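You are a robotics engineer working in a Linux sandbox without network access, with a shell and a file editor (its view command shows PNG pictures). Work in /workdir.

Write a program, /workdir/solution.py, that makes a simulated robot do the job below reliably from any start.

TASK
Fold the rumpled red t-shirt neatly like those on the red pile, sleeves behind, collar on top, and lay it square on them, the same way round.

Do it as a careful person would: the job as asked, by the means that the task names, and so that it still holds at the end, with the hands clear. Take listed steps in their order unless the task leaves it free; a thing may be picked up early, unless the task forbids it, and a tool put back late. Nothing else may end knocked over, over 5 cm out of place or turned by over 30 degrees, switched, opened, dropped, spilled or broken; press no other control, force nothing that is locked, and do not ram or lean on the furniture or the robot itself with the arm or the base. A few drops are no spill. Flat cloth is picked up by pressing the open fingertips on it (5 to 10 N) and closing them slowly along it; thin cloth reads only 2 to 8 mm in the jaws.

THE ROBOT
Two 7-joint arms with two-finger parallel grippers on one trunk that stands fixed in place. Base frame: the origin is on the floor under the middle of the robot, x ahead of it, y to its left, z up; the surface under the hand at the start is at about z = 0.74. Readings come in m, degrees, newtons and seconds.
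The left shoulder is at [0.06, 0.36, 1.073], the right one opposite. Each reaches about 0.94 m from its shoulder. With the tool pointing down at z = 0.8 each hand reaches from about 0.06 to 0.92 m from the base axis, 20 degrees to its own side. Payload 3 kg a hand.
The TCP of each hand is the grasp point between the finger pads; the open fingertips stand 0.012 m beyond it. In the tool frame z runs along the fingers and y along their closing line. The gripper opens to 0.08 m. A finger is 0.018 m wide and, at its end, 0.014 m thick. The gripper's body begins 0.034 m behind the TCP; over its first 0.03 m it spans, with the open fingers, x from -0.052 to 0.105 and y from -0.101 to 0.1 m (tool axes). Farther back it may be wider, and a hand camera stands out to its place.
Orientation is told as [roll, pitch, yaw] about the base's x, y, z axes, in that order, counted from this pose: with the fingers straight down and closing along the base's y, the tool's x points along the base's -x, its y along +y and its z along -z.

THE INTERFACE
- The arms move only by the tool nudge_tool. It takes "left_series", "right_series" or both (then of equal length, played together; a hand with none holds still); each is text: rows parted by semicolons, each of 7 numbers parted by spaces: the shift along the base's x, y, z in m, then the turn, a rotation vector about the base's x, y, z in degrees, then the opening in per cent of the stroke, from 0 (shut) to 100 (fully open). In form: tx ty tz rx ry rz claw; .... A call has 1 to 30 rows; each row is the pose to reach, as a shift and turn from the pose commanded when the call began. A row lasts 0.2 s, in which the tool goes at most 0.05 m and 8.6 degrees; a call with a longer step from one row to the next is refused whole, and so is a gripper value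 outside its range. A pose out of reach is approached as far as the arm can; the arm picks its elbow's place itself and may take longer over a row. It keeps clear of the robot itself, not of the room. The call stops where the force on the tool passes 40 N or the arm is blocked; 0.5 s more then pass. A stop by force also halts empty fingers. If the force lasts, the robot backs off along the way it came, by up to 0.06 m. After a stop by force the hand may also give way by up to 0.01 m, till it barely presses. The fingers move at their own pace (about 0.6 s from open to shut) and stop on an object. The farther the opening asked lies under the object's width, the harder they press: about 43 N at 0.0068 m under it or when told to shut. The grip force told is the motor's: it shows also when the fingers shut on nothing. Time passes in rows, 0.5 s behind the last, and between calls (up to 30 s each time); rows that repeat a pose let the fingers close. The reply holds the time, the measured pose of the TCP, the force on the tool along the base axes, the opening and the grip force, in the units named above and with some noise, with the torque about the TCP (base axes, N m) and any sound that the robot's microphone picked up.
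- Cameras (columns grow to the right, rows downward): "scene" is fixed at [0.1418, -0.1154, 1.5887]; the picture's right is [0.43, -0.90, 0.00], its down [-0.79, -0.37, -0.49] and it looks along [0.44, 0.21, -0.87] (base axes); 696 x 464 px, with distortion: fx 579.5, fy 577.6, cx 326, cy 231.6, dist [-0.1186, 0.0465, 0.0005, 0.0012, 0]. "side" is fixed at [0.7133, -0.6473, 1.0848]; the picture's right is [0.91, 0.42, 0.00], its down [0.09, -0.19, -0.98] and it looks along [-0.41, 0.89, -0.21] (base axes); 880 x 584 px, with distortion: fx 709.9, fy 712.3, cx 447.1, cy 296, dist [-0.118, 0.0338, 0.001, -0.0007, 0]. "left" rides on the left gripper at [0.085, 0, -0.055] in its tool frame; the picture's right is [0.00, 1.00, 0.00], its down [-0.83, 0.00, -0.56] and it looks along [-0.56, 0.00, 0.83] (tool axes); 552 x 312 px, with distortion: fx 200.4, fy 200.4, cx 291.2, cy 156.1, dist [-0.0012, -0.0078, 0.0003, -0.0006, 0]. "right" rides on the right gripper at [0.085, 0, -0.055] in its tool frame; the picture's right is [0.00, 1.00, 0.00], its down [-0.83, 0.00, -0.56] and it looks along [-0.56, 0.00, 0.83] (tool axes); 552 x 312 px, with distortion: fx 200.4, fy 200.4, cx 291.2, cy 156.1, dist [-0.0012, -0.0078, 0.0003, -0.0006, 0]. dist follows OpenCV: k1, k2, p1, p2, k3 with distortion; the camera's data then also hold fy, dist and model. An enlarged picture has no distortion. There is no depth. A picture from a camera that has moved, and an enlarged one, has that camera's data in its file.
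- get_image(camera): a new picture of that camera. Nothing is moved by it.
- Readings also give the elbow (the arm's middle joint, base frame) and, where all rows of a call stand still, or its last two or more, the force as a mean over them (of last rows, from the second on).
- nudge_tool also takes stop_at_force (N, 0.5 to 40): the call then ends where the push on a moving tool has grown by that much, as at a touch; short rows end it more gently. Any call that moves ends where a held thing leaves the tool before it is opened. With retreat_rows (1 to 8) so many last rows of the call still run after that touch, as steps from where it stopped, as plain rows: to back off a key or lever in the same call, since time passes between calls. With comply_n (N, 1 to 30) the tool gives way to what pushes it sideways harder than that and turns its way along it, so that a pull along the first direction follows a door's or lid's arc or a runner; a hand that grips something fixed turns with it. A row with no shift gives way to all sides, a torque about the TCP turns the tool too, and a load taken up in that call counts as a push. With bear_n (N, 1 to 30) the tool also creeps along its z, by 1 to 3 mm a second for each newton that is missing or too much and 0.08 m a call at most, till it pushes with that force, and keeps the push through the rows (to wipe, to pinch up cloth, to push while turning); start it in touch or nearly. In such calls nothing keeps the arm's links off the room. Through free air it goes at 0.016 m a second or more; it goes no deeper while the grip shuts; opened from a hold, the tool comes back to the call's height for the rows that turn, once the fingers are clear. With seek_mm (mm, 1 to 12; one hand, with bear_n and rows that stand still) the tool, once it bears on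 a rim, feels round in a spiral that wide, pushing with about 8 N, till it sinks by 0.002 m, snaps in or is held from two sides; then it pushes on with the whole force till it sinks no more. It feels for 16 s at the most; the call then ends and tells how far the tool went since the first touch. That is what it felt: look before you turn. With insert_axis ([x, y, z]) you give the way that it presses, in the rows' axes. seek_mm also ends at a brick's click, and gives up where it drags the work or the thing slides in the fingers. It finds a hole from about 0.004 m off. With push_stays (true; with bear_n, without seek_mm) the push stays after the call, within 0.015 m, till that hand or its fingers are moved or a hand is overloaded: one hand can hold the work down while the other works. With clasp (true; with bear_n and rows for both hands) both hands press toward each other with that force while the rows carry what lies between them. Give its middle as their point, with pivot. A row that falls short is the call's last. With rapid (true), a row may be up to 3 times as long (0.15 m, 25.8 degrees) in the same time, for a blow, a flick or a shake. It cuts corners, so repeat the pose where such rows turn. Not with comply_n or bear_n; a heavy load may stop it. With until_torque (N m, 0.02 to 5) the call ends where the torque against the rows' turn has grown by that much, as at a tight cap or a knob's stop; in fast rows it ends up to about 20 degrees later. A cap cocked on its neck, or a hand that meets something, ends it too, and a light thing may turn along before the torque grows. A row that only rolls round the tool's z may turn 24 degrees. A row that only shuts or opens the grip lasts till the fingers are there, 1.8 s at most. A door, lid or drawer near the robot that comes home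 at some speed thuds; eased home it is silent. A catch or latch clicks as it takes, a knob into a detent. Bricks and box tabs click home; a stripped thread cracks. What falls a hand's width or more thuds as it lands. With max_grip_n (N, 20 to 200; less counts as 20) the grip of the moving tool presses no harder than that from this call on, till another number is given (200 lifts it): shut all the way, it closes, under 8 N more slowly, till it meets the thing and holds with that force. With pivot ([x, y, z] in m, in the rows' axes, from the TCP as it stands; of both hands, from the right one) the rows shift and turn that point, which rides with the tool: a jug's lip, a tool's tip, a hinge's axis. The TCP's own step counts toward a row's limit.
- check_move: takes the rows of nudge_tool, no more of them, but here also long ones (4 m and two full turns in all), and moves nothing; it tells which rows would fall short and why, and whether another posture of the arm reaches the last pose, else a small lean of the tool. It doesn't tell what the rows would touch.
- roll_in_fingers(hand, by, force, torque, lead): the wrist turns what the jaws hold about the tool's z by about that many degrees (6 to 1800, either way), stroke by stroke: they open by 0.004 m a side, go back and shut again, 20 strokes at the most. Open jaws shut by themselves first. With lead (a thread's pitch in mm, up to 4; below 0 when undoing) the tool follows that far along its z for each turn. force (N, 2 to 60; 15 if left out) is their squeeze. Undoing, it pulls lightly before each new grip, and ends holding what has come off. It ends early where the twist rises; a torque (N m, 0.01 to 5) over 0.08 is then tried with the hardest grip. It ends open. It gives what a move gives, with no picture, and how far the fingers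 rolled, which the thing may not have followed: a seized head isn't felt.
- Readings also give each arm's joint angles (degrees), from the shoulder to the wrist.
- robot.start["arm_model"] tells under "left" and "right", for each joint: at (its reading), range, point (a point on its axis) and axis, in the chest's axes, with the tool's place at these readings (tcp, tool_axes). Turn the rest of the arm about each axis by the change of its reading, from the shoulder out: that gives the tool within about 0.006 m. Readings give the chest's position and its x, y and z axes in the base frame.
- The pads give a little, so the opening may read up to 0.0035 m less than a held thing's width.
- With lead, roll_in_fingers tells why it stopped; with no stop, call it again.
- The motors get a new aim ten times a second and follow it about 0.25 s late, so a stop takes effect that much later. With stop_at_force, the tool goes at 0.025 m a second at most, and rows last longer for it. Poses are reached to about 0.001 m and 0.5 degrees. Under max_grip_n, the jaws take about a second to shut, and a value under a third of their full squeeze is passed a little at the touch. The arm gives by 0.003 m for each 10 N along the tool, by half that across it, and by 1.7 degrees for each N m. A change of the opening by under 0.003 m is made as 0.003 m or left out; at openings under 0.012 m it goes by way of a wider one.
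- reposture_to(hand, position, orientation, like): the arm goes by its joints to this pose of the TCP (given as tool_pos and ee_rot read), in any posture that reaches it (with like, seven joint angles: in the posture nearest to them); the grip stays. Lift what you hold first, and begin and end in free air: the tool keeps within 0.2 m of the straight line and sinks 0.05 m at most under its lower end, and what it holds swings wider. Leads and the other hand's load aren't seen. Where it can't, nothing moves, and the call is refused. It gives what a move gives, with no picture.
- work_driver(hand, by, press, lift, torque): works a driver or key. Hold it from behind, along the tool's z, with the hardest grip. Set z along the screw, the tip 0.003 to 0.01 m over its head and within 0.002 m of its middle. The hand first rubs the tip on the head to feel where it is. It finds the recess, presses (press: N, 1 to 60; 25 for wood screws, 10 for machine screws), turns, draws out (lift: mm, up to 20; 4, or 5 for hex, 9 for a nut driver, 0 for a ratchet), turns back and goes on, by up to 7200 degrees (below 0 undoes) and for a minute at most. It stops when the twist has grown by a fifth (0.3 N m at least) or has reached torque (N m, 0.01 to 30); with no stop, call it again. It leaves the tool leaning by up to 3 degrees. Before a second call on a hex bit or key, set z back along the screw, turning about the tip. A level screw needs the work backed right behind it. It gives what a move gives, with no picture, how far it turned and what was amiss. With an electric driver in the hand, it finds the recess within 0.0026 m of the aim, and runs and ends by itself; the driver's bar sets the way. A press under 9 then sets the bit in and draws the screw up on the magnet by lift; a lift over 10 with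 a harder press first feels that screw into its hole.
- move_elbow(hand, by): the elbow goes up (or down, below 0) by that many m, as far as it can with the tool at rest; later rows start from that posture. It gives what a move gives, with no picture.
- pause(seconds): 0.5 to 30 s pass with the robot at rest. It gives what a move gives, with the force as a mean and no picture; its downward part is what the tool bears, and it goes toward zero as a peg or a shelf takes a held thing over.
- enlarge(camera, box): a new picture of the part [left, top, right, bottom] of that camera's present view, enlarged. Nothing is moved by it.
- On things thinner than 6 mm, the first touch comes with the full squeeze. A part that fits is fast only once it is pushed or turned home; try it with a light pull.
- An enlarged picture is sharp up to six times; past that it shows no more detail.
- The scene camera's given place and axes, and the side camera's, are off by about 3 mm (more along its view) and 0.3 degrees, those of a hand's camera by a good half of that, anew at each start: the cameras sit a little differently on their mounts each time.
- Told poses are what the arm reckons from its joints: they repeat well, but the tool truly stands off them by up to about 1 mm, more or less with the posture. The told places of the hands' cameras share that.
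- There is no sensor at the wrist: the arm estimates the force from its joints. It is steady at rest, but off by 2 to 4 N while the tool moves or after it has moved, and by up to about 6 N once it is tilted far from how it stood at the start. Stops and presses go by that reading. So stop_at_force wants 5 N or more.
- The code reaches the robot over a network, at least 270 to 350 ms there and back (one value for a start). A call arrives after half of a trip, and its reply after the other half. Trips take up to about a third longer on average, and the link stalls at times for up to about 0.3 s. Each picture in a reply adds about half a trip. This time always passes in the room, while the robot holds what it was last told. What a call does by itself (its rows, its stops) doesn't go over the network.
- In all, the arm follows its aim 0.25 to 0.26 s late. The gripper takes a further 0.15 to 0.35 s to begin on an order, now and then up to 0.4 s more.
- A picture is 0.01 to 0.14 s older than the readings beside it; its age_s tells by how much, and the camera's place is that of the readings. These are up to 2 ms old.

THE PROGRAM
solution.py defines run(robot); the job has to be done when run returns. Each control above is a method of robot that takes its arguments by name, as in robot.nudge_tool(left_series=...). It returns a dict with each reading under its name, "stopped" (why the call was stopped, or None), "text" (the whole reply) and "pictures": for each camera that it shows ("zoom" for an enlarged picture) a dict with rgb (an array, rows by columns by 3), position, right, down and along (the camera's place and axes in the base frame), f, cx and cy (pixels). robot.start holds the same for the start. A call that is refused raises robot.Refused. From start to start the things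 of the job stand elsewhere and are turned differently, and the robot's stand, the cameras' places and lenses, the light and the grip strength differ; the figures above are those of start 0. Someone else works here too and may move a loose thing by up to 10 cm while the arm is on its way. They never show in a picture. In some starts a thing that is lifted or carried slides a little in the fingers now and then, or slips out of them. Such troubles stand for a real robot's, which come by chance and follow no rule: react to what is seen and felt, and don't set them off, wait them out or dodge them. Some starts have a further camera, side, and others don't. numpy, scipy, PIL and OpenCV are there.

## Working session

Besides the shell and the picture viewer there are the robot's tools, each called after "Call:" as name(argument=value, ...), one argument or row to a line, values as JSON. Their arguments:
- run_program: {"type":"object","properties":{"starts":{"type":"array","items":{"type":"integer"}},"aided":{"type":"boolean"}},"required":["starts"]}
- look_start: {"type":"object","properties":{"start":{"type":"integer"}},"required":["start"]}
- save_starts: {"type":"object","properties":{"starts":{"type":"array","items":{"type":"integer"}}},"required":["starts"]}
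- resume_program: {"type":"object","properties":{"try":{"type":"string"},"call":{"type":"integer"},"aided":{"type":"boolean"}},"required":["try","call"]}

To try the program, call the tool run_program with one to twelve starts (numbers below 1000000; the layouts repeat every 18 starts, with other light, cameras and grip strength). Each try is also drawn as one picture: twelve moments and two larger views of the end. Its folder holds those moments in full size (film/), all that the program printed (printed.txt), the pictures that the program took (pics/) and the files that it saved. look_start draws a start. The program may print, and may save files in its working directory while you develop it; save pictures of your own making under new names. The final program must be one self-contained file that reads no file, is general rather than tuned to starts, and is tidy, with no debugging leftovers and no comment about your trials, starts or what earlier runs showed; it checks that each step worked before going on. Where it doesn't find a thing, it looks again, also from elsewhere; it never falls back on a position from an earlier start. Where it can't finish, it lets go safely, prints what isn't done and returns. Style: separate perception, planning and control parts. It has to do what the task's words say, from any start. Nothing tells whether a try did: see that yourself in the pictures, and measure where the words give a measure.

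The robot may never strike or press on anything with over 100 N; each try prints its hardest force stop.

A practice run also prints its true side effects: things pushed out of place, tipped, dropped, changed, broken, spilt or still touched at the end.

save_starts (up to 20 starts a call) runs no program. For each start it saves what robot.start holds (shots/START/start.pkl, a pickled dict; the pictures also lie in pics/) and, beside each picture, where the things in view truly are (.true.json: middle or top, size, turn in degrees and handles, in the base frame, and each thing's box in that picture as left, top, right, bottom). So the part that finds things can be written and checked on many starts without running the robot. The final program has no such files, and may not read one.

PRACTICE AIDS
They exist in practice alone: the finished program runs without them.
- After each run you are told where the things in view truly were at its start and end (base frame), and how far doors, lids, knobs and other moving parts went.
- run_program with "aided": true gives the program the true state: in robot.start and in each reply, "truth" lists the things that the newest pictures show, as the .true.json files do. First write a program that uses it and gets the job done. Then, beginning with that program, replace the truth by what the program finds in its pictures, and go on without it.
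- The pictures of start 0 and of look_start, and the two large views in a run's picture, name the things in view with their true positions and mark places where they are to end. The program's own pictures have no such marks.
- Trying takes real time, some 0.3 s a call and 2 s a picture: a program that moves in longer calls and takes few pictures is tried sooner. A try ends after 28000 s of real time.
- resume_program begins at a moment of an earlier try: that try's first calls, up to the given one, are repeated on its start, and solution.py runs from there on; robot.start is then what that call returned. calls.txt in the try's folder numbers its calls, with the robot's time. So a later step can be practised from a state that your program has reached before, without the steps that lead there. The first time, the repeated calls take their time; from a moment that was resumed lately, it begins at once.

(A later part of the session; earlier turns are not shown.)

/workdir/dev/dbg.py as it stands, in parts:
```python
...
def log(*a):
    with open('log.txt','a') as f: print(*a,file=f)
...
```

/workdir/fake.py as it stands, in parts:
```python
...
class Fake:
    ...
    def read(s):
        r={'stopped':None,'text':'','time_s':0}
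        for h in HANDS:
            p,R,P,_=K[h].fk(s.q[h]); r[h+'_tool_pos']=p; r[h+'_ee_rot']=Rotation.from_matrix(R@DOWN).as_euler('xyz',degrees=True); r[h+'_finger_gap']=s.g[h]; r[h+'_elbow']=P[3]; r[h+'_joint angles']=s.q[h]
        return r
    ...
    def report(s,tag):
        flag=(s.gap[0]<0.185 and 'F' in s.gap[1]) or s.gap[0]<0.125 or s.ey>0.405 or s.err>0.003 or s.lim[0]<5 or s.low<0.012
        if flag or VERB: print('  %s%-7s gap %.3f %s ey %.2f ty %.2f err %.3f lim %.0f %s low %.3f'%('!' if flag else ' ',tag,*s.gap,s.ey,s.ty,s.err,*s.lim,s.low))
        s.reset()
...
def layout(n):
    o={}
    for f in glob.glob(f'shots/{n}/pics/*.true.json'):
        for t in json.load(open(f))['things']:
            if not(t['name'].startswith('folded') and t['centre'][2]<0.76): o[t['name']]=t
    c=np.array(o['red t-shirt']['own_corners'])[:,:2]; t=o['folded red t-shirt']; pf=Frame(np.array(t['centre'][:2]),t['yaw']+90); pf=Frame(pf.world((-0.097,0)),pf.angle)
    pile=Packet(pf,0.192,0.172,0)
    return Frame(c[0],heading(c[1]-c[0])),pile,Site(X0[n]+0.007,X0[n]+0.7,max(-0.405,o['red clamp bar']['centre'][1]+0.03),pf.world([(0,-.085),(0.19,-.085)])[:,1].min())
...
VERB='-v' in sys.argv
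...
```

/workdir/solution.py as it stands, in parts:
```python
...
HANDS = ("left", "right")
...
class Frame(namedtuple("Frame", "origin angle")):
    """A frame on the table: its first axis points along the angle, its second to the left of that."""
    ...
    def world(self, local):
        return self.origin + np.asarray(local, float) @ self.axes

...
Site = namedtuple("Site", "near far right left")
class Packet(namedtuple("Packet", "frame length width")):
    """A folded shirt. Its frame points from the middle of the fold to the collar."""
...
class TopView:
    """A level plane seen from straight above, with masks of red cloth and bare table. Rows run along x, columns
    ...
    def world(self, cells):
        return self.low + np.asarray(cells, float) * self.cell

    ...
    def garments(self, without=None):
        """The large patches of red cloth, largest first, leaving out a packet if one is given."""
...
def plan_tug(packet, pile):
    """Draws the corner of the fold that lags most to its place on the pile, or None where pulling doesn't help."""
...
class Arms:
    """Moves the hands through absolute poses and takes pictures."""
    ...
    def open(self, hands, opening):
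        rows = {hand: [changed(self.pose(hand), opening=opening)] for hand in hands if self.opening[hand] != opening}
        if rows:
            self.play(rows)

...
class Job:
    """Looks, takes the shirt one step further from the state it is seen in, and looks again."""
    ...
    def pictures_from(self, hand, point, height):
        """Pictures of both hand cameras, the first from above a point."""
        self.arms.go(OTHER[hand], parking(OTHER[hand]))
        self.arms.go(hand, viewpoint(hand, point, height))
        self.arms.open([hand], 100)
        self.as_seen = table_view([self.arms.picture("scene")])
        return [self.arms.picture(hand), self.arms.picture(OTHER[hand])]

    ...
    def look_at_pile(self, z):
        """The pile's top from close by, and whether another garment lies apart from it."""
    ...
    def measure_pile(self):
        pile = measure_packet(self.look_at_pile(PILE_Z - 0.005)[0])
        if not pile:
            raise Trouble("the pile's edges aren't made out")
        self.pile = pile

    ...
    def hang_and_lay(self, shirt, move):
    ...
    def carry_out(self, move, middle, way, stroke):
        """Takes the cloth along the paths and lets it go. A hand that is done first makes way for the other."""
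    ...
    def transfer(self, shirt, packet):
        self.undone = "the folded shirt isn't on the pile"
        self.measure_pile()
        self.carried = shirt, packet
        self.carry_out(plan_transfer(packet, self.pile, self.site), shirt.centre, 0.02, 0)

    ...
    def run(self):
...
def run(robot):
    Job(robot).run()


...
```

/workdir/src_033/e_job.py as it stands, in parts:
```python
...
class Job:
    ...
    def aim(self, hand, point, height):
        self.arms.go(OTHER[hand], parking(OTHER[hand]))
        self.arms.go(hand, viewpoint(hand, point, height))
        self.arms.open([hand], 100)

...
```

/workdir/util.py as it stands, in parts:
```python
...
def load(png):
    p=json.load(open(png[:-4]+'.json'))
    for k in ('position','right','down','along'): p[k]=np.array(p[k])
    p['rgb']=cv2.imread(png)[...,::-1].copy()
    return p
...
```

```bash
cd /workdir && cat src/d_ctl.py src/e_job.py
```

```text
# ---------------------------------------------------------------------------------------------------------------------
# Control
# ---------------------------------------------------------------------------------------------------------------------

class Trouble(Exception):
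    """A step didn't work; the job lets go, looks and goes on from what it sees."""


class Arms:
    """Moves the hands through absolute poses and takes pictures."""
    ROW_WAY, ROW_TURN, CALL_ROWS = 0.047, 8.3, 30

    def __init__(self, robot):
        self.robot, self.readings = robot, robot.start
        self.yaw = {hand: -60 * SIDE[hand] for hand in HANDS}
        self.opening = {hand: min(100, self.gap(hand) / 0.0008) * (self.gap(hand) > 0.009) for hand in HANDS}

    def gap(self, hand):
        return self.readings[hand + "_finger_gap"]

    def holds(self, hand, thickness=0.0007):
        return self.opening[hand] == 0 and self.gap(hand) > thickness

    def pose(self, hand):
        turned = Rotation.from_euler("xyz", self.readings[hand + "_ee_rot"], degrees=True)
        fingers = turned.apply([0, 0, -1])
        lean = np.degrees(np.arccos(np.clip(-fingers[2], -1, 1))) * unit(heading(fingers))
        now = pose(self.readings[hand + "_tool_pos"], self.readings[hand + "_tool_pos"][2], 0, self.opening[hand], lean)
        yaw = heading((rotation(now).inv() * turned).apply([1, 0, 0]))
        now[YAW] = self.yaw[hand] + wrap(yaw - self.yaw[hand])
        return now

    @staticmethod
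    def series(start, rows):
        back = rotation(start).inv()
        return ";".join("%.4f %.4f %.4f %.2f %.2f %.2f %.1f" % (
            *(row - start)[PLACE], *(rotation(row) * back).as_rotvec(degrees=True), row[OPENING]) for row in rows)

    def play(self, rows, **options):
        """Runs rows of poses; raises Trouble where they are stopped or fall short."""
        for first in range(0, len(next(iter(rows.values()))), self.CALL_ROWS):
            part = {hand: poses[first:first + self.CALL_ROWS] for hand, poses in rows.items()}
            texts = {hand + "_series": self.series(rows[hand][first - 1] if first else self.pose(hand), poses)
                     for hand, poses in part.items()}
            try:
                self.readings = self.robot.nudge_tool(**texts, **options)
            except self.robot.Refused as refusal:
                raise Trouble(f"a move was refused: {refusal}") from refusal
            for hand, poses in part.items():
                self.yaw[hand], self.opening[hand] = poses[-1][YAW], poses[-1][OPENING]
            if self.readings["stopped"]:
                raise Trouble(f"a move was stopped: {self.readings['stopped']}")
            if "out of reach" in self.readings["text"]:
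                raise Trouble("a move fell short")

    def move(self, paths, way=ROW_WAY, settle=0, **options):
        """Takes the hands together through equally many poses, by straight lines."""
        rows = {hand: [self.pose(hand)] for hand in paths}
        for targets in zip(*paths.values()):
            steps = [target - rows[hand][-1] for hand, target in zip(paths, targets)]
            count = int(max(max(np.linalg.norm(step[PLACE]) / way,
                                (abs(step[YAW]) + np.linalg.norm(step[LEAN])) / self.ROW_TURN) for step in steps)) + 1
            for hand, target in zip(paths, targets):
                rows[hand].extend(np.linspace(rows[hand][-1], target, count + 1)[1:])
        self.play({hand: poses[1:] + poses[-1:] * settle for hand, poses in rows.items()}, **options)

    def go(self, hand, target):
        """Takes a hand through free air to a pose, with its elbow up."""
        if self.pose(hand)[HEIGHT] < PILE_Z + 0.05:
            self.move({hand: [lifted(hand, self.pose(hand), 0.09)]})
        if np.abs(self.pose(hand) - target)[:OPENING] @ [1, 1, 1, 0.001, 0.001, 0.001] > 0.008:
            try:
                self.readings = self.robot.reposture_to(
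                    hand=hand, position=target[PLACE].tolist(), like=[float(q) for q in posture(hand, target)],
                    orientation=rotation(target).as_euler("xyz", degrees=True).tolist())
            except self.robot.Refused as refusal:
                raise Trouble(f"the {hand} arm finds no way: {refusal}") from refusal
            self.yaw[hand] = target[YAW]
            if self.readings["stopped"]:
                raise Trouble(f"a move was stopped: {self.readings['stopped']}")

    def open(self, hands, opening):
        rows = {hand: [changed(self.pose(hand), opening=opening)] for hand in hands if self.opening[hand] != opening}
        if rows:
            self.play(rows)

    def pinch(self, poses, middle):
        """Presses the open fingertips on the cloth and closes them. A hand that gets too little tries again, nearer
        to the garment's middle."""
        trying = poses
        for attempt in range(3):
            if attempt:
                self.move({hand: [changed(self.pose(hand), opening=PINCH_OPENING), changed(target, rise=0.02)]
                           for hand, target in trying.items()}, way=0.01)
            self.move({hand: [target] for hand, target in trying.items()}, way=0.035)
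            self.play({hand: [self.pose(hand)] * 2 + [changed(self.pose(hand), opening=0)] for hand in trying}, bear_n=7)
            trying = {hand: changed(target, 0.006 * unit(heading(middle - target[:2])))
                      for hand, target in trying.items() if not self.holds(hand, 0.0014)}
            if not trying:
                break
        self.check_hold(poses)

    def check_hold(self, hands):
        for hand in hands:
            if not self.holds(hand):
                raise Trouble(f"the {hand} hand holds no cloth")

    def carry(self, paths, ends, **options):
        """Moves with cloth in the hands. Where only one of two loses it, the other still takes it to its end pose."""
        try:
            self.move(paths, **options)
            self.check_hold(paths)
        except Trouble:
            if len(paths) == 2 and self.holds("left") != self.holds("right"):
                self.move({hand: [ends[hand]] for hand in paths}, way=0.03)
            raise

    def release(self, hands, onward, stroke):
        """Opens the hands, each about its inner finger, strokes the freed edge flat along a heading, and lifts off."""
        paths = {}
        for hand in hands:
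            opened = changed(self.pose(hand), 0.0004 * RELEASE_OPENING * unit(onward), opening=RELEASE_OPENING)
            paths[hand] = [in_reach(hand, changed(opened, way * unit(onward), rise))
                           for way, rise in ((0, 0), (0, 0), (stroke, 0), (stroke, 0.035))]
            paths[hand].append(lifted(hand, paths[hand][-1], 0.055))
        self.move(paths, way=0.02)

    def let_go(self):
        """Opens the hands where they are and takes them up. An arm that was stopped first gets its elbow clear."""
        for hand in HANDS if self.readings["stopped"] else ():
            with suppress(self.robot.Refused):
                self.readings = self.robot.move_elbow(hand=hand, by=0.15)
        for hand in HANDS:
            with suppress(Trouble):
                self.open([hand], RELEASE_OPENING)
                if self.pose(hand)[HEIGHT] < PILE_Z + 0.1:
                    raised = in_reach(hand, changed(self.pose(hand), rise=0.035))
                    self.move({hand: [raised, lifted(hand, raised, 0.055)]})

    def picture(self, camera):
        return self.robot.get_image(camera=camera)["pictures"][camera]

    def close_up(self, camera, picture, points):
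        """An enlarged picture of the part of a camera's view that holds the points."""
        pixels, size = project(picture, points), np.array(picture["rgb"].shape[1::-1])
        low, high = np.clip(pixels.min(axis=0), 0, size - 20), np.clip(pixels.max(axis=0), 20, size)
        return self.robot.enlarge(camera=camera, box=[int(k) for k in (*low, *high)])["pictures"]["zoom"]


# ---------------------------------------------------------------------------------------------------------------------
# The job
# ---------------------------------------------------------------------------------------------------------------------

class Job:
    """Looks, takes the shirt one step further from the state it is seen in, and looks again."""
    ROUNDS = 24
    LOOKOUTS = np.array([(0.55, -0.03), (0.7, 0.1), (0.45, -0.15), (0.45, 0.1)])

    def __init__(self, robot):
        self.arms = Arms(robot)
        self.shirt_at = self.pile_at = self.site = self.pile = None
        self.as_seen = None     # the table in the fixed camera at the last look
        self.carried = None     # garment and packet, once these are on their way to the pile
        self.hangs = self.alarms = self.tugs = 0
        self.undone = "the shirt and the pile aren't found"

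    # Looking

    def pictures_from(self, hand, point, height):
        """Pictures of both hand cameras, the first from above a point."""
        self.arms.go(OTHER[hand], parking(OTHER[hand]))
        self.arms.go(hand, viewpoint(hand, point, height))
        self.arms.open([hand], 100)
        self.as_seen = table_view([self.arms.picture("scene")])
        return [self.arms.picture(hand), self.arms.picture(OTHER[hand])]

    def detail(self, hand, picture, garment, z, without=None):
        """The garment again, from an enlarged picture."""
        low, high = garment.outline.min(axis=0) - 0.03, garment.outline.max(axis=0) + 0.03
        box = np.array([(x, y, z) for x in (low[0], high[0]) for y in (low[1], high[1])])
        garments = TopView([self.arms.close_up(hand, picture, box), picture], z, low, high).garments(without)
        if not garments:
            raise Trouble("the cloth doesn't show in the enlarged picture")
        return garments[0]

    def survey(self):
        """Finds the pile by its print, the shirt, and the clear part of the table."""
        for lookout in self.LOOKOUTS:
            pictures = self.pictures_from("right", lookout, 0.53)
            garments = table_view(pictures).garments()
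            if len(garments) >= 2:
                pile = max(garments, key=Garment.print_area)
                shirt = next(garment for garment in garments if garment is not pile)
                self.shirt_at, self.pile_at = shirt.centre, pile.centre
                self.arms.go("right", parking("right"))
                self.site = find_site(table_view([self.arms.picture("right"), *pictures]), shirt, pile)
                return self.measure_pile()
        raise Trouble("the shirt and the pile aren't both in view")

    def look(self):
        """The shirt from close by. It is looked for where it should be, then from elsewhere."""
        for lookout in self.LOOKOUTS:
            aimed = self.shirt_at
            pictures = self.pictures_from("right", aimed, 0.53)
            view = table_view(pictures)
            pile, *others = sorted(view.garments(), key=lambda g: distance(g.centre, self.pile_at)) or [None]
            if others:
                self.pile_at, self.site = pile.centre, self.site._replace(left=pile.outline[:, 1].min())
            touched = None if others else self.pile
            shirt = max(others or view.garments(touched), key=lambda g: g.area, default=None)
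            self.shirt_at = shirt.centre if shirt else lookout
            if shirt and distance(shirt.centre, aimed) < 0.09:
                return self.detail("right", pictures[0], shirt, CLOTH_Z, touched)
        raise Trouble("the shirt isn't in view")

    def look_at_pile(self, z):
        """The pile's top from close by, and whether another garment lies apart from it."""
        for _ in range(3):
            aimed = self.pile_at
            pictures = self.pictures_from("left", aimed - (0, 0.05), 0.45)
            garments = TopView(pictures[:1], z, aimed - 0.35, aimed + 0.35, 0.002).garments()
            pile = min(garments, key=lambda g: distance(g.centre, aimed), default=None)
            self.pile_at = pile.centre if pile else aimed + (0.05, 0)
            if pile and distance(pile.centre, aimed) < 0.06:
                return self.detail("left", pictures[0], pile, z), len(table_view(pictures).garments()) > 1
        raise Trouble("the pile isn't in view")

    def measure_pile(self):
        pile = measure_packet(self.look_at_pile(PILE_Z - 0.005)[0])
        if not pile:
            raise Trouble("the pile's edges aren't made out")
        self.pile = pile

    # Steps

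    def take(self, pinches, middle):
        """Pinches the cloth, unless something has been moved since the last look."""
        for hand in HANDS:
            if hand not in pinches:
                self.arms.go(hand, parking(hand))
        for hand in sorted(pinches, reverse=True):
            self.arms.go(hand, lifted(hand, pinches[hand], 0.09))
        self.arms.open(pinches, PINCH_OPENING)
        if self.alarms < 3 and self.as_seen.differs(table_view([self.arms.picture("scene")])):
            self.alarms += 1
            raise Trouble("something on the table has been moved")
        self.alarms = 0
        self.arms.pinch(pinches, middle)

    def hang_and_lay(self, shirt, move):
        arms, paths = self.arms, move.paths
        ends = {hand: path[-1] for hand, path in paths.items()}
        self.take(move.pinches, shirt.centre)
        self.shirt_at = np.mean([path[k][:2] for path in paths.values() for k in (0, -1)], axis=0)
        slack = (paths["right"][0] - paths["left"][0])[:2] * 0.055
        arms.carry({hand: [changed(arms.pose(hand), rise=0.11), changed(paths[hand][0], SIDE[hand] * slack)]
                    for hand in HANDS}, ends)
        arms.carry({hand: paths[hand][:1] for hand in HANDS}, ends, way=0.008, settle=3)
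        arms.carry({hand: paths[hand][1:] for hand in HANDS}, ends, way=0.03)
        arms.release(HANDS, move.onward, 0.025)

    def carry_out(self, move, middle, way, stroke):
        """Takes the cloth along the paths and lets it go. A hand that is done first makes way for the other."""
        paths = move.paths
        ends = {hand: path[-1] for hand, path in paths.items()}
        self.take(move.pinches, middle)
        while paths:
            count = min(map(len, paths.values()))
            self.arms.carry({hand: path[:count] for hand, path in paths.items()}, ends, way=way)
            done = [hand for hand in paths if len(paths[hand]) == count]
            self.arms.release(done, move.onward, stroke)
            paths = {hand: path[count:] for hand, path in paths.items() if hand not in done}
            if paths:
                self.arms.go(done[0], parking(done[0]))

    def spread(self, shirt, top, face_down):
        """Hangs the shirt up and lays it out: by its shoulders where that leaves it face down, else by a side."""
        self.undone = "the shirt doesn't lie flat and isn't folded"
        if top and (abs(wrap(top.frame.angle)) > 90) == face_down:
            self.hangs += 1
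            return self.hang_and_lay(shirt, plan_shoulder_hang(top, self.site))
        if top:
            corners = corners_of_side(shirt, top.frame, -1 if (wrap(top.frame.angle) > 0) == face_down else 1)
        else:
            corners = find_cuff_and_hem(shirt)
        if not corners:
            raise Trouble("the shirt shows no corners to lift it by")
        self.hang_and_lay(shirt, plan_side_hang(*corners, self.site))

    def fold(self, shirt, body):
        self.undone = "the shirt is only partly folded"
        if len(body.folded) < 2:
            self.carry_out(plan_side_fold(shirt, body, self.pile.width, self.site), shirt.centre, 0.03, 0.005)
        else:
            self.carry_out(plan_half_fold(shirt, body.frame, self.site), shirt.centre, 0.03, 0.005)
            self.shirt_at = body.frame.world((-0.75 * LENGTH, 0))

    def transfer(self, shirt, packet):
        self.undone = "the folded shirt isn't on the pile"
        self.measure_pile()
        self.carried = shirt, packet
        self.carry_out(plan_transfer(packet, self.pile, self.site), shirt.centre, 0.02, 0)

    def square_up(self, heap):
        """Checks how the packet lies on the pile and draws it straighter. Tells whether no more is to be done."""
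        packet = find_on_pile(heap, self.pile, *self.carried)
        misfit = packet.misfit(self.pile)
        overhang = np.abs(self.pile.frame.local(heap.outline) - (self.pile.length / 2, 0)).max(axis=0) - (
            self.pile.length / 2, self.pile.width / 2)
        self.undone = f"the shirt juts {overhang.max():.3f} m over the pile's edge" if overhang.max() > 0.025 else None
        if misfit > 0.12:
            move = plan_transfer(packet, self.pile, self.site)
        else:
            move = plan_tug(packet, self.pile) if misfit > 0.018 and self.tugs < 3 else None
        if not move:
            return True
        self.tugs += 1
        self.carry_out(move, packet.corners().mean(axis=0), 0.012, 0)
        return False

    def advance(self):
        """Takes the next step. Tells whether no more is to be done."""
        if not self.pile:
            self.survey()
        if self.carried:
            heap, apart = self.look_at_pile(PILE_Z + 0.012)
            if not apart:
                return self.square_up(heap)
        shirt = self.look()
        packet = measure_packet(shirt) if shirt.area < 0.045 else None
        if packet:
            self.transfer(shirt, packet)
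            return False
        self.carried = None
        face_down = shirt.print_area() < 0.0002
        body = find_open_body(shirt) or find_folded_body(shirt, self.pile.width / 2 + 0.003, FOLDING_ANGLES[1])
        top = top_of(shirt, body.frame) if body and not body.folded else find_top(shirt)
        placed = body and face_down and abs(wrap(body.frame.angle - FOLDING_ANGLES[1])) < 20
        if placed and (body.smooth or body.straight and (self.hangs >= 4 or over_edge(top, self.site))):
            self.fold(shirt, body)
        else:
            self.spread(shirt, top, face_down)
        return False

    def run(self):
        for _ in range(self.ROUNDS):
            try:
                if self.advance():
                    break
            except Trouble as trouble:
                print(f"Letting go to look again: {trouble}.")
                self.arms.let_go()
        for hand in HANDS:
            with suppress(Trouble):
                self.arms.go(hand, parking(hand))
        print(f"Not done: {self.undone}." if self.undone else "The shirt lies folded on the pile.")


def run(robot):
    Job(robot).run()
```

```bash
cd /workdir && cat dry.py fake.py build.sh dev/dbg.py; ls dev; ls runs | tail -30; cat seq.py pl.py
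```

```text
# dry.py run_dir layout : runs solution.py against the kinematic fake, with looks taken from saved views
import sys,os
A=sys.argv[1:]; sys.argv=['x']
exec(open('/workdir/fake.py').read().split("VERB=")[0]); VERB=False
import solution as S
n=int(A[1]); r=Fake(n); r.start['pictures']=pickle.load(open(f'shots/{n}/start.pkl','rb'))['pictures']
_rd=r.read
def rd():
    x=_rd()
    for h in HANDS: x[h+'_wrist_force']=[0,0,0]
    return x
r.read=rd
F,pile,site=layout(n); views=sorted(glob.glob('/workdir/runs/'+A[0]+'/v*.npz'))
def G(f):
    z=np.load(f); v=S.TopView.__new__(S.TopView); v.low=z['low']; v.cell=0.001; v.rgb=z['rgb'].astype(np.float32); v.red=z['red']; v.table=z['table']; return max(v.garments(),key=lambda g:g.area)
pv=views.pop(1); it=iter(views)
def look(s,*a,**k):
    s.site=S.Site(*site); s.pile_at=pile.frame.origin; s.aim('right',s.shirt_at,0.53); return G(next(it))
S.Job.look=look; S.Arms.picture=lambda *a:None
def lp(s,*a,**k):
    s.aim('left',s.pile_at,0.45); return S.measure_packet(G(pv))
S.Job.look_at_pile=lp
os.makedirs('/tmp/dry',exist_ok=True); os.chdir('/tmp/dry'); open('log.txt','w')
S.run(r); os.system("grep -E '^>|EXC|Error' log.txt | cut -c1-110")
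import sys,json,glob,inspect,importlib
exec(open('/workdir/kin.py').read())
for f in ('d_ctl','e_job'): exec(open(f'/workdir/src/{f}.py').read())
class Fake:
    class Refused(Exception): pass
    def __init__(s,n):
        st=pickle.load(open(f'shots/{n}/start.pkl','rb')); s.q={h:np.array(st[h+'_joint angles'],float) for h in HANDS}; s.g={h:0.08 for h in HANDS}; s.start=s.read(); s.reset()
    def reset(s): s.gap=(9,'');s.ey=0;s.err=0;s.lim=(99,'');s.low=9;s.ty=0
    def read(s):
        r={'stopped':None,'text':'','time_s':0}
        for h in HANDS:
            p,R,P,_=K[h].fk(s.q[h]); r[h+'_tool_pos']=p; r[h+'_ee_rot']=Rotation.from_matrix(R@DOWN).as_euler('xyz',degrees=True); r[h+'_finger_gap']=s.g[h]; r[h+'_elbow']=P[3]; r[h+'_joint angles']=s.q[h]
        return r
    def note(s):
        s.gap=min(s.gap,gap(s.q['left'],s.q['right'])); p,R,P,_=K['left'].fk(s.q['left']); s.ey=max(s.ey,P[3][1])
        s.ty=max(s.ty,max((p+R@[x,y,-0.05])[1] for x in (-.052,.105) for y in (-.1,.1)))
        for h in HANDS:
            m=np.minimum(s.q[h]-K[h].rng[:,0],K[h].rng[:,1]-s.q[h]); s.lim=min(s.lim,(m.min(),h[0]+str(m.argmin()+1)))
            p,R,_,_=K[h].fk(s.q[h]); s.low=min(s.low,min((p+R@[x,y,-0.034])[2] for x in (-.052,.105) for y in (-.1,.1))-TABLE_Z)
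    def ik(s,h,q,p_t,R_t,like=None,n=3):
        for _ in range(n):
            p,R,J=K[h].jac(q); e=np.r_[p_t-p,Rotation.from_matrix(R_t@R.T).as_rotvec()]
            Ji=J.T@np.linalg.inv(J@J.T+3e-4*np.eye(6)); d=Ji@e
            if like is not None: d+=0.3*(np.eye(7)-np.linalg.pinv(J)@J)@np.radians(like-q)
            q=q+np.clip(np.degrees(d),-20,20)
        s.err=max(s.err,np.linalg.norm(K[h].fk(q)[0]-p_t)); return q
    def nudge_tool(s,left_series=None,right_series=None,**o):
        rows={h:np.array([[float(x) for x in r.split()] for r in t.split(';')]) for h,t in (('left',left_series),('right',right_series)) if t}
        base={h:K[h].fk(s.q[h])[:2] for h in rows}
        for h,r in rows.items():
            a=np.vstack([np.zeros(7),r]); assert len(r)<=30
            assert np.linalg.norm(np.diff(a[:,:3],axis=0),axis=1).max()<=0.05
            rr=Rotation.from_rotvec(a[:,3:6],degrees=True); assert np.degrees((rr[1:]*rr[:-1].inv()).magnitude()).max()<=8.6
        for k in range(len(next(iter(rows.values())))):
            for h,r in rows.items():
                s.q[h]=s.ik(h,s.q[h],base[h][0]+r[k,:3],Rotation.from_rotvec(r[k,3:6],degrees=True).as_matrix()@base[h][1]); s.g[h]=max(0.0025,r[k,6]*0.0008)
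            s.note()
        return s.read()
    def reposture_to(s,hand,position,orientation,like):
        q0=s.q[hand]; q1=s.ik(hand,np.array(like),np.array(position),Rotation.from_euler('xyz',orientation,degrees=True).as_matrix()@DOWN,np.array(like),30)
        for q in np.linspace(q0,q1,8): s.q[hand]=q; s.note()
        return s.read()
    def report(s,tag):
        flag=(s.gap[0]<0.185 and 'F' in s.gap[1]) or s.gap[0]<0.125 or s.ey>0.405 or s.err>0.003 or s.lim[0]<5 or s.low<0.012
        if flag or VERB: print('  %s%-7s gap %.3f %s ey %.2f ty %.2f err %.3f lim %.0f %s low %.3f'%('!' if flag else ' ',tag,*s.gap,s.ey,s.ty,s.err,*s.lim,s.low))
        s.reset()
def load_view(f):
    z=np.load(f); v=TopView.__new__(TopView); v.low=z['low']; v.cell=0.001; v.rgb=z['rgb'].astype(np.float32); v.red=z['red']; v.table=z['table']; return v
def garment(f): return max(load_view(f).garments(),key=lambda g:g.area)
def moved(g,a,b):
    import copy; g=copy.copy(g); g.outline=b.world(a.local(g.outline)); g.centre=b.world(a.local(g.centre)); g.normals=(g.normals@a.axes.T)@b.axes; g.tree=cKDTree(g.outline); return g
X0={**{k:0.255 for k in (3,4,6,8,11,12,15)},**{k:0.305 for k in (0,1,2,5,13,14,16)},**{k:0.355 for k in (9,10,17)},7:0.455}
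def layout(n):
    o={}
    for f in glob.glob(f'shots/{n}/pics/*.true.json'):
        for t in json.load(open(f))['things']:
            if not(t['name'].startswith('folded') and t['centre'][2]<0.76): o[t['name']]=t
    c=np.array(o['red t-shirt']['own_corners'])[:,:2]; t=o['folded red t-shirt']; pf=Frame(np.array(t['centre'][:2]),t['yaw']+90); pf=Frame(pf.world((-0.097,0)),pf.angle)
    pile=Packet(pf,0.192,0.172,0)
    return Frame(c[0],heading(c[1]-c[0])),pile,Site(X0[n]+0.007,X0[n]+0.7,max(-0.405,o['red clamp bar']['centre'][1]+0.03),pf.world([(0,-.085),(0.19,-.085)])[:,1].min())
def poly(F,pts):
    v=TopView.__new__(TopView); v.low=np.array([0.1,-0.6]); v.cell=0.001; m=np.zeros((1000,1200),np.uint8)
    cv2.fillPoly(m,[np.round((F.world(pts)-v.low)[:,::-1]*1000).astype(np.int32)],1); return Garment(v,m>0)
VERB='-v' in sys.argv
for a in sys.argv[1:]:
    if '=' in a: (globals() if a[0].isupper() else P)[a.split('=')[0]]=float(a.split('=')[1])
_bf=best_frame; LAST=[None]
def best_frame(*a): LAST[0]=_bf(*a); return LAST[0]
if __name__=='__main__':
    G1,G4,G5=garment('runs/017_start3/v01.npz'),garment('runs/017_start3/v04.npz'),garment('runs/020_start4/v06.npz'); F3=layout(3)[0]; cuff,hem=find_cuff_and_hem(G1)
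    for n in [int(a) for a in sys.argv[1:] if a.isdigit()] or range(18):
        F,pile,site=layout(n); r=Fake(n); job=Job(r); job.site=site; job.pile=pile; job.look_at_pile=lambda *a:(job.aim('left',pile.frame.world((0.1,0))-(0,0.05),0.45),pile)[1]
        tr=lambda c:Corner(F.world(F3.local(c.point)),c.along+F.angle-F3.angle,c.inward+F.angle-F3.angle)
        job.aim('right',job.shirt_at,0.53); job.look_at_pile(); job.aim('right',job.shirt_at,0.53)
        m=plan_side_hang(tr(cuff),tr(hem),site); A=LAST[0]; r.report('look')
        job.hang_and_lay(m); r.report('pass1'); job.aim('right',job.shirt_at,0.53); r.report('look')
        old=Frame(np.array([0.32,0.08]),0); g=moved(G4,old,A)
        m=plan_shoulder_hang(find_top(g),site); B=LAST[0]; print(n,np.round(site,2),'lay1',A.origin.round(3),A.angle,'lay2',B.origin.round(3),B.angle); job.hang_and_lay(m); r.report('pass2'); job.aim('right',job.shirt_at,0.53); r.report('look')
        g=poly(B,[(-0.383,-0.145),(-0.158,-0.145),(-0.18,-0.168),*TOP_EDGE,(-0.18,0.168),(-0.158,0.145),(-0.383,0.145)])
        for hg in (SHOULDER_HANGER,SLEEVE_HANGER):
            job.hang_and_lay(plan_shoulder_hang(Top(B,hg,{k:g.edge_near(B.world(hg*(1,k))) for k in (1,-1)}),site)); r.report('rehang'); job.aim('right',job.shirt_at,0.53); r.report('look')
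        for side in (1,-1):
            if side<0: g=poly(B,[(-0.383,-0.145),(-0.158,-0.145),(-0.18,-0.168),*TOP_EDGE[:8],(-0.02,0.08),(-0.383,0.08)])
            m=plan_side_fold(g,Body(B,() if side==1 else (1,),1,1),0.169,site); print('   room %.3f'%room(m.paths['left'][-1][:3],m.paths['right'][-1])[0],len(m.paths['left'])) if side<0 else 0; job.carry_out(m,0.03,0.005); r.report('side%d'%side); job.aim('right',job.shirt_at,0.53); r.report('look')
        g=poly(B,[(-0.383,-0.088),(-0.022,-0.088),(0,-0.049),(-0.01,0),(0,0.049),(-0.022,0.088),(-0.383,0.088)])
        m=plan_half_fold(g,B,site); job.carry_out(m,0.03,0.005); r.report('half'); job.aim('right',job.shirt_at,0.53); r.report('look')
        draw=distance(m.paths['left'][0][:2],m.pinches['left'][:2])
        pk=Packet(Frame(B.world((-0.19+draw,0)),B.angle-180),0.19,0.177,0); job.transfer(pk); r.report('transfer')
        if VERB: print(np.round(plan_transfer(pk,pile,site).paths['left'],2)[::4,:6])
#!/bin/bash
cd /workdir; cat src/a_head.py src/b_see.py src/c_plan.py src/d_ctl.py src/e_job.py "$@" > solution.py; python3 -c "import solution"


# ---- development wrapper ----
import time as _time, traceback as _tb, inspect as _insp
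_T0=_time.time()
def log(*a):
    with open('log.txt','a') as f: print(*a,file=f)
def _fmt(v):
    if isinstance(v,np.ndarray): return '('+' '.join('%.3f'%x for x in v.ravel()[:8])+')'
    if isinstance(v,(float,np.floating)): return '%.4f'%v if abs(v)<1 else '%.1f'%v
    if isinstance(v,dict): return '{'+', '.join('%s:%s'%(str(k)[:1] if isinstance(k,str) else k,_fmt(x)) for k,x in v.items())+'}'
    if isinstance(v,(tuple,list)): return type(v).__name__[0]+'['+' '.join(_fmt(x) for x in v)+']'
    if isinstance(v,Garment): return 'G(%s a%.3f p%.1f)'%(_fmt(v.centre),v.area,v.print_area()*1e4)
    return str(v)[:30]
_play=Arms.play
def _lplay(s,rows,**o):
    tag='/'.join([f.function for f in _insp.stack()[1:4] if f.function not in('move','w','carry')][:2])
    try: _play(s,rows,**o)
    finally:
        l=s.readings; f=lambda v,n=3:' '.join('%.*f'%(n,x) for x in v)
        log('[%s] t=%.1f real=%.0f %s'%(tag,l['time_s'],_time.time()-_T0,l['stopped'] or ''))
        for h in HANDS:
            if h in rows: log('   ',h[0],f(l[h+'_tool_pos']),'|',f(s.pose(h)[3:6],0),'| F',f(l[h+'_wrist_force'],0),'| gap %.1f'%(l[h+'_finger_gap']*1e3),'| el',f(l[h+'_elbow'],2),'| q',f(l[h+'_joint angles'],0))
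        extra=[x for x in l['text'].split('\n') if not x.startswith(('left_','right_','time_s','chest','left joints','right joints','stopped in'))]
        if extra: log('    !!',extra)
Arms.play=_lplay
_go=Arms.go
def _lgo(s,h,t):
    t0=s.readings['time_s']
    try: _go(s,h,t)
    finally:
        l=s.readings; f=lambda v,n=3:' '.join('%.*f'%(n,x) for x in v)
        if l['time_s']!=t0:
            log('[go] t=%.1f real=%.0f %s'%(l['time_s'],_time.time()-_T0,l['stopped'] or ''))
            log('   ',h[0],f(l[h+'_tool_pos']),'|',f(s.pose(h)[3:6],0),'| F',f(l[h+'_wrist_force'],0),'| gap %.1f'%(l[h+'_finger_gap']*1e3),'| el',f(l[h+'_elbow'],2),'| q',f(l[h+'_joint angles'],0))
            extra=[x for x in l['text'].split('\n') if not x.startswith(('left_','right_','time_s','chest','left joints','right joints','stopped in'))]
            if extra: log('    !!',extra)
Arms.go=_lgo
def _trace(fn):
    def w(*a,**k):
        r=fn(*a,**k); log('>',fn.__name__,_fmt(r)[:200]); return r
    return w
for _n in [n for n in list(globals()) if n.startswith(('find_','measure_','plan_','fit_'))]: globals()[_n]=_trace(globals()[_n])
_n_img=[0]
_detail=Job.detail
def _ldetail(s,*a,**k):
    g=_detail(s,*a,**k); _n_img[0]+=1
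    if g is not None:
        log('> detail',_n_img[0],_fmt(g))
        np.savez_compressed('v%02d.npz'%_n_img[0],rgb=g.view.rgb.astype(np.uint8),low=g.view.low,red=g.view.red,table=g.view.table)
    return g
Job.detail=_ldetail

_run=Job.run
def _lrun(s):
    try: _run(s)
    except Exception as e:
        log('EXC',_tb.format_exc()[-900:]); print('EXC',repr(e)[:150])
Job.run=_lrun
_close=Arms.close_up
def _lclose(s,camera,picture,points):
    pixels, size = project(picture, points), np.array(picture["rgb"].shape[1::-1])
    low, high = np.clip(pixels.min(axis=0), 0, size - 20), np.clip(pixels.max(axis=0), 20, size)
    r=s.robot.enlarge(camera=camera, box=[int(k) for k in (*low, *high)])
    if r.get('truth'):
        T=r['truth'] if isinstance(r['truth'],list) else r['truth']['things']
        log('> truth',' | '.join(sorted('%s %s %s'%(t['name'][:3],t['centre'],t.get('top_z',t.get('yaw'))) for t in T if 'shirt' in t['name'])))
    return r["pictures"]["zoom"]
Arms.close_up=_lclose
def _ldiff(s,o):
    a=ndimage.binary_opening(s.red & o.table | s.table & o.red, iterations=2).sum()*s.cell**2; log('> swapped %.5f'%a); return _diff(s,o)
_diff=TopView.differs; TopView.differs=_ldiff
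dbg.py
e1.py
e10.py
e11.py
e12.py
e13.py
e2.py
e3.py
e4.py
e5.py
e6.py
e7.py
e8.py
e9.py
lib.py
v.py
which.py
x18.py
x19.py
x20.py
x21.py
x22.py
x23.py
x27.py
x28.py
029_start2
029_start3
029_start4
029_start5
029_start7
029_start9
032_start199
032_start201
032_start203
032_start204
032_start205
032_start206
032_start207
032_start208
032_start210
032_start211
032_start212
032_start213
033_start218
033_start219
033_start222
033_start223
033_start224
033_start225
033_start226
033_start228
033_start229
033_start231
033_start232
033_start241
# seq.py runs : one line per step
import sys,re,glob
for pat in sys.argv[1:]:
  for d in sorted(glob.glob('runs/'+pat)):
    o=[]; L=open(d+'/log.txt').read().split('\n')
    for i,l in enumerate(L):
        if l.startswith('> detail'): o.append('\n   v'+l.split()[2] if '-v' in sys.argv else '| v'+l.split()[2])
        m=re.match(r'> plan_(\w+)',l)
        if m: o.append({'side_hang':'SIDE','shoulder_hang':'SHLD','side_fold':'sf','half_fold':'hf','transfer':'tr'}.get(m.group(1),m.group(1)))
        if re.match(r'> find_open_body B',l): o.append('B'+''.join(x[0] for x in re.findall('True|False',l)))
        if l.startswith('> swapped') and float(l.split()[2])>0.0002: o.append('sw%.0f'%(float(l.split()[2])*1e4))
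        if l.startswith('[pinch'):
            g=[x[4]+re.search(r'gap (\S+)',x).group(1) for x in L[i+1:i+3] if re.match(r'    [lr] ',x) and float(re.search(r'gap (\S+)',x).group(1))<15]
            o+=g
        if l.startswith('[') and 'stopped' in l: o.append('STOP')
        if 'let_go/' in l: o.append('X')
    print(d[5:],' '.join(o[2:]))
# pl.py runs: placement on the pile, drawn in the pile's frame -> view/a.png
import sys,glob,re,json
for f in ('a_head','b_see'): exec(open(f'/workdir/src/{f}.py').read())
def load_view(f):
    z=np.load(f); v=TopView.__new__(TopView); v.low=z['low']; v.cell=0.001; v.rgb=z['rgb'].astype(np.float32); v.red=z['red']; v.table=z['table']; return v
def garment(f): return max(load_view(f).garments(),key=lambda g:g.area)
def ring(g):
    p=g.print_points(); c=np.median(p,axis=0)
    for _ in range(3):
        q=p[np.linalg.norm(p-c,axis=1)<0.06]; c=(q.max(0)+q.min(0))/2
    return c
def draw(g,F,box,t):
    S=1150; a,b=np.meshgrid(np.arange(0.235,-0.03,-1/S),np.arange(0.125,-0.125,-1/S),indexing='ij'); w=F.world(np.stack([a,b],-1))
    rgb=g.view.rgb*(190/np.percentile(g.view.rgb[...,0],90)); c=((w-g.view.low)*1000).astype(np.float32)
    im=np.clip(cv2.remap(rgb,c[...,1],c[...,0],cv2.INTER_CUBIC),0,255).astype(np.uint8)
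    for l,c in ((0,-1),(0,1),(box[0],1),(box[0],-1)): cv2.drawMarker(im,(int((0.125-c*box[1]/2)*S),int((0.235-l)*S)),(0,255,255),0,9)
    cv2.putText(im,t,(3,12),0,.42,(255,255,255)); return im
tiles=[]; both='-p' in sys.argv
for pat in sys.argv[1:]:
  for d in sorted(glob.glob('runs/'+pat)):
    L=open(d+'/log.txt').read().split('\n'); k=[i for i,l in enumerate(L) if l.startswith('> plan_transfer')]
    if not k: continue
    n=[int(l.split()[2]) for l in L[:k[0]] if l.startswith('> detail')][-1]; fs=sorted(glob.glob(d+'/v*.npz'))
    if len(fs)<=n: continue
    pk,pile,end=garment(fs[n-2]),garment(fs[n-1]),garment(fs[-1]); A,B=measure_packet(pk),measure_packet(pile)
    loc=B.frame.local(end.outline); r0,r1=A.frame.local(ring(pk)),B.frame.local(ring(end))
    side=lambda a,s:(s*loc[np.abs(loc[:,0]-a)<0.012,1]).max()-B.width/2
    print('%s hd%4.0f turn%4.0f pk %.0fx%.0f ring0 %3.0f %3.0f ring1 %3.0f %3.0f | L %3.0f %3.0f R %3.0f %3.0f fold %3.0f top %3.0f'%(d[5:],B.frame.angle,B.frame.angle-A.frame.angle,A.length*1e3,A.width*1e3,*(r0*1e3),*(r1*1e3),*(1e3*np.array([side(0.03,1),side(0.15,1),side(0.03,-1),side(0.15,-1),-loc[:,0].min(),loc[:,0].max()-B.length]))),*[l[2:] for l in L if l.startswith(('> P ','> shirt'))][-2:])
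    if both: tiles.append(draw(pk,A.frame,(B.length,B.width),d[5:]))
    tiles.append(draw(end,B.frame,(B.length,B.width),d[5:]))
C=6; tiles+=[tiles[0]*0]*(-len(tiles)%C if len(tiles)>C else 0)
cv2.imwrite('view/a.png',np.vstack([np.hstack(tiles[i:i+C]) for i in range(0,len(tiles),C)])[...,::-1])
```

```bash
cd /workdir && cat > dry.py <<'EOF'
# dry.py run_dir [-old] : runs solution.py against the kinematic fake, with looks taken from saved views
import sys,os
A=sys.argv[1:]; sys.argv=['x']
exec(open('/workdir/fake.py').read().split("VERB=")[0]); VERB=False
import solution as S
n=int(A[0].split('start')[1])%18; r=Fake(n); PICS=pickle.load(open(f'shots/{n}/start.pkl','rb'))['pictures']; r.start['pictures']=PICS
_rd=r.read
def rd():
    x=_rd()
    for h in HANDS: x[h+'_wrist_force']=[0,0,0]
    return x
r.read=rd
F,pile,site=layout(n); views=sorted(glob.glob('/workdir/runs/'+A[0]+'/v*.npz'))
def G(f):
    z=np.load(f); v=S.TopView.__new__(S.TopView); v.low=z['low']; v.cell=0.001; v.rgb=z['rgb'].astype(np.float32); v.red=z['red']; v.table=z['table']; return max(v.garments(),key=lambda g:g.area)
if '-old' in A: views[:2]=views[1::-1]
it=iter(views)
S.Arms.picture=lambda s,c:PICS[c]
def survey(s):
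    s.site=S.Site(*site); s.pile_at=pile.frame.world((0.1,0)); s.shirt_at=F.origin; s.measure_pile()
def look(s): s.pictures_from('right',s.shirt_at,0.53); return G(next(it))
def lp(s,z): s.pictures_from('left',s.pile_at-(0,0.05),0.45); return G(next(it)),False
S.Job.survey=survey; S.Job.look=look; S.Job.look_at_pile=lp
os.makedirs('/tmp/dry',exist_ok=True); os.chdir('/tmp/dry'); open('log.txt','w')
S.run(r); os.system("grep -E '^> plan|EXC|Error|File' log.txt | cut -c1-110"); VERB=True; r.report('all')
EOF
python3 - <<'EOF'
import re
s=open('/workdir/fake.py').read()
s=s.replace("pile=Packet(pf,0.192,0.172,0)","pile=Packet(pf,0.189,0.169)")
s=s.replace("    def report(s,tag):","    def move_elbow(s,**k): return s.read()\n    def report(s,tag):")
s=s.replace("job.look_at_pile=lambda *a:(job.aim('left',pile.frame.world((0.1,0))-(0,0.05),0.45),pile)[1]",
 "job.shirt_at=F.world((0.1,0.1)); job.aim=job.pictures_from; job.measure_pile=job.look_at_pile=lambda *a:job.aim('left',pile.frame.world((0.1,0))-(0,0.05),0.45)")
s=s.replace("if __name__=='__main__':","if __name__=='__main__':\n    import types\n    Arms.picture=lambda *a:None; table_view=lambda *a:types.SimpleNamespace(differs=lambda o:False)")
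s=s.replace("job.hang_and_lay(m)","job.hang_and_lay(G1,m)").replace("job.hang_and_lay(plan","job.hang_and_lay(G1,plan").replace("job.carry_out(m,","job.carry_out(m,G1.centre,")
s=s.replace("pk=Packet(Frame(B.world((-0.19+draw,0)),B.angle-180),0.19,0.177,0); job.transfer(pk); r.report('transfer')",
"""pk=Packet(Frame(B.world((-0.19+draw,0)),B.angle-180),0.19,0.177); job.transfer(G1,pk); r.report('transfer')
        for side,da,sh in (1,-12,(0.03,-0.01)),(-1,12,(0.03,0.01)):
            job.look_at_pile(); r.report('look'); m=plan_tug(Packet(Frame(pile.frame.world(sh),pile.frame.angle+da),0.19,0.177),pile); job.carry_out(m,G1.centre,0.012,0); r.report('tug%d'%side)
            if VERB: print(np.round(m.pinches['left'],2),round(pile.frame.angle))""")
open('/workdir/fake.py','w').write(s)
EOF
./build.sh dev/dbg.py; python3 dry.py 033_start222 -old; python3 dry.py 033_start224 -old; time python3 fake.py
```

```text
> plan_side_hang M[{l:(0.501 0.123 0.758 -148.796 0.000 -0.000 42.000), r:(0.433 -0.092 0.758 50.219 0.000 0.0
> plan_side_hang M[{l:(0.501 0.123 0.758 -148.419 0.000 -0.000 42.000), r:(0.433 -0.092 0.758 50.389 0.000 0.0
> plan_shoulder_hang M[{l:(0.690 0.137 0.758 -171.183 0.000 -0.000 42.000), r:(0.451 -0.024 0.758 67.695 5.693
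> plan_shoulder_hang M[{l:(0.544 0.182 0.758 -157.475 0.000 -0.000 42.000), r:(0.328 -0.030 0.758 60.720 0.000
> plan_side_fold M[{l:(0.303 -0.119 0.758 -47.074 10.216 -10.984 42.000), r:(0.541 -0.257 0.758 132.926 0.000 
> plan_side_fold M[{l:(0.618 0.174 0.758 -47.773 10.081 -11.107 42.000), r:(0.738 -0.074 0.758 132.227 -0.000 
> plan_half_fold M[{l:(0.453 0.140 0.762 -154.298 -11.445 -10.808 42.000), r:(0.346 0.037 0.762 45.702 10.401 
> plan_half_fold M[{l:(0.447 0.141 0.762 -153.653 -11.323 -10.936 42.000), r:(0.347 0.038 0.762 46.347 10.357 
> plan_half_fold M[{l:(0.443 0.145 0.762 -153.413 -11.277 -10.983 42.000), r:(0.345 0.041 0.762 46.587 10.341 
> plan_transfer M[{l:(0.586 0.018 0.767 41.410 7.106 -8.057 42.000)} {l:l[(0.586 0.018 0.767 41.410 7.106 -8.0
The shirt lies folded on the pile.
   all     gap 0.154 HH ey 0.38 ty 0.49 err 0.000 lim 11 l7 low 0.019
> plan_side_hang M[{l:(0.608 0.142 0.758 -182.181 -0.000 0.000 42.000), r:(0.428 0.000 0.758 16.353 14.393 4.2
> plan_side_hang M[{l:(0.607 0.141 0.758 -182.088 -0.000 0.000 42.000), r:(0.428 0.002 0.758 16.203 14.404 4.1
> plan_shoulder_hang M[{l:(0.711 0.115 0.758 -175.586 0.000 -0.000 42.000), r:(0.451 -0.034 0.758 61.867 7.073
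> plan_shoulder_hang M[{l:(0.528 0.125 0.758 -150.685 0.000 -0.000 42.000), r:(0.312 -0.087 0.758 57.754 0.000
> plan_side_fold M[{l:(0.307 -0.166 0.758 -46.321 10.359 -10.848 42.000), r:(0.544 -0.303 0.758 133.679 0.000 
> plan_side_fold M[{l:(0.626 0.130 0.758 -47.954 10.046 -11.139 42.000), r:(0.741 -0.125 0.758 132.046 -0.000 
> plan_half_fold M[{l:(0.449 0.087 0.762 -155.874 -11.738 -10.489 42.000), r:(0.349 -0.010 0.762 44.126 10.502
> plan_half_fold M[{l:(0.442 0.089 0.762 -156.012 -11.763 -10.460 42.000), r:(0.348 -0.007 0.762 43.988 10.511
> plan_transfer M[{l:(0.562 -0.049 0.767 45.000 7.596 -7.596 42.000)} {l:l[(0.562 -0.049 0.767 45.000 7.596 -7
> plan_tug M[{l:(0.408 0.214 0.807 -70.795 10.145 3.534 42.000)} {l:l[(0.408 0.214 0.822 -70.795 10.145 3.534 
EXC Traceback (most recent call last):
  File "/workdir/solution.py", line 1205, in _lrun
  File "/workdir/solution.py", line 1137, in run
  File "/workdir/solution.py", line 1115, in advance
  File "/workdir/dry.py", line 22, in lp
EXC StopIteration()
   all     gap 0.143 HH ey 0.38 ty 0.43 err 0.000 lim 6 l4 low 0.019
0 [ 0.31  1.   -0.4   0.18] lay1 [ 0.36 -0.06] 20 lay2 [0.405 0.035] 135
   room 0.184 8
1 [ 0.31  1.   -0.4   0.27] lay1 [ 0.36  -0.025] 20 lay2 [0.405 0.12 ] 135
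   room 0.206 8
2 [ 0.31  1.   -0.4   0.17] lay1 [ 0.36  -0.075] 20 lay2 [0.405 0.03 ] 135
   room 0.183 8
3 [ 0.26  0.96 -0.4   0.3 ] lay1 [ 0.35  -0.025] 20 lay2 [0.395 0.15 ] 135
   room 0.213 8
  !tug-1   gap 0.595 WH ey 0.36 ty 0.47 err 0.000 lim 3 l4 low 0.075
4 [ 0.26  0.96 -0.37  0.22] lay1 [ 0.35  -0.025] 20 lay2 [0.395 0.07 ] 135
   room 0.195 8
5 [ 0.31  1.   -0.4   0.24] lay1 [ 0.36  -0.025] 20 lay2 [0.405 0.09 ] 135
   room 0.199 8
6 [ 0.26  0.96 -0.4   0.23] lay1 [ 0.35  -0.025] 20 lay2 [0.395 0.08 ] 135
   room 0.197 8
  !pass1   gap 0.215 HH ey 0.37 ty 0.43 err 0.000 lim 23 l2 low 0.011
7 [ 0.46  1.16 -0.4   0.29] lay1 [ 0.415 -0.05 ] 20 lay2 [0.475 0.04 ] 149
  !side1   gap 0.176 WF ey 0.38 ty 0.43 err 0.000 lim 34 l4 low 0.024
   room 0.122 14
8 [ 0.26  0.96 -0.4   0.18] lay1 [ 0.35 -0.06] 20 lay2 [0.395 0.035] 135
   room 0.185 8
  !pass1   gap 0.145 WW ey 0.37 ty 0.43 err 0.000 lim 26 r2 low 0.012
9 [ 0.36  1.06 -0.32  0.31] lay1 [ 0.41 -0.03] 20 lay2 [0.455 0.16 ] 135
   room 0.210 8
  !pass1   gap 0.215 HH ey 0.37 ty 0.43 err 0.000 lim 27 r2 low 0.012
10 [ 0.36  1.06 -0.4   0.3 ] lay1 [ 0.41 -0.03] 20 lay2 [0.455 0.15 ] 135
   room 0.208 8
11 [ 0.26  0.96 -0.4   0.26] lay1 [ 0.35  -0.025] 20 lay2 [0.395 0.11 ] 135
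   room 0.205 8
12 [ 0.26  0.96 -0.37  0.33] lay1 [ 0.35  -0.025] 20 lay2 [0.395 0.17 ] 135
   room 0.218 8
13 [ 0.31  1.   -0.4   0.27] lay1 [ 0.36  -0.025] 20 lay2 [0.405 0.115] 135
   room 0.205 8
14 [ 0.31  1.   -0.4   0.24] lay1 [ 0.36  -0.025] 20 lay2 [0.405 0.09 ] 135
   room 0.199 8
15 [ 0.26  0.96 -0.4   0.21] lay1 [ 0.35  -0.035] 20 lay2 [0.395 0.055] 135
   room 0.191 8
  !tug1    gap 0.512 WH ey 0.38 ty 0.53 err 0.000 lim 4 l4 low 0.077
  !tug-1   gap 0.490 WH ey 0.38 ty 0.39 err 0.000 lim 4 l4 low 0.077
16 [ 0.31  1.   -0.4   0.11] lay1 [ 0.36 -0.13] 20 lay2 [0.415 0.   ] 135
   room 0.174 8
  !tug1    gap 0.426 WH ey 0.35 ty 0.34 err 0.000 lim -41 l7 low 0.082
  !look    gap 0.426 WH ey 0.35 ty 0.31 err 0.000 lim 1 l7 low 0.170
  !pass1   gap 0.214 HH ey 0.37 ty 0.43 err 0.000 lim 25 l2 low 0.011
17 [ 0.36  1.06 -0.4   0.19] lay1 [ 0.41 -0.05] 20 lay2 [0.455 0.04 ] 135
   room 0.182 8
real	1m31.100s
user	1m30.528s
sys	0m0.266s
```

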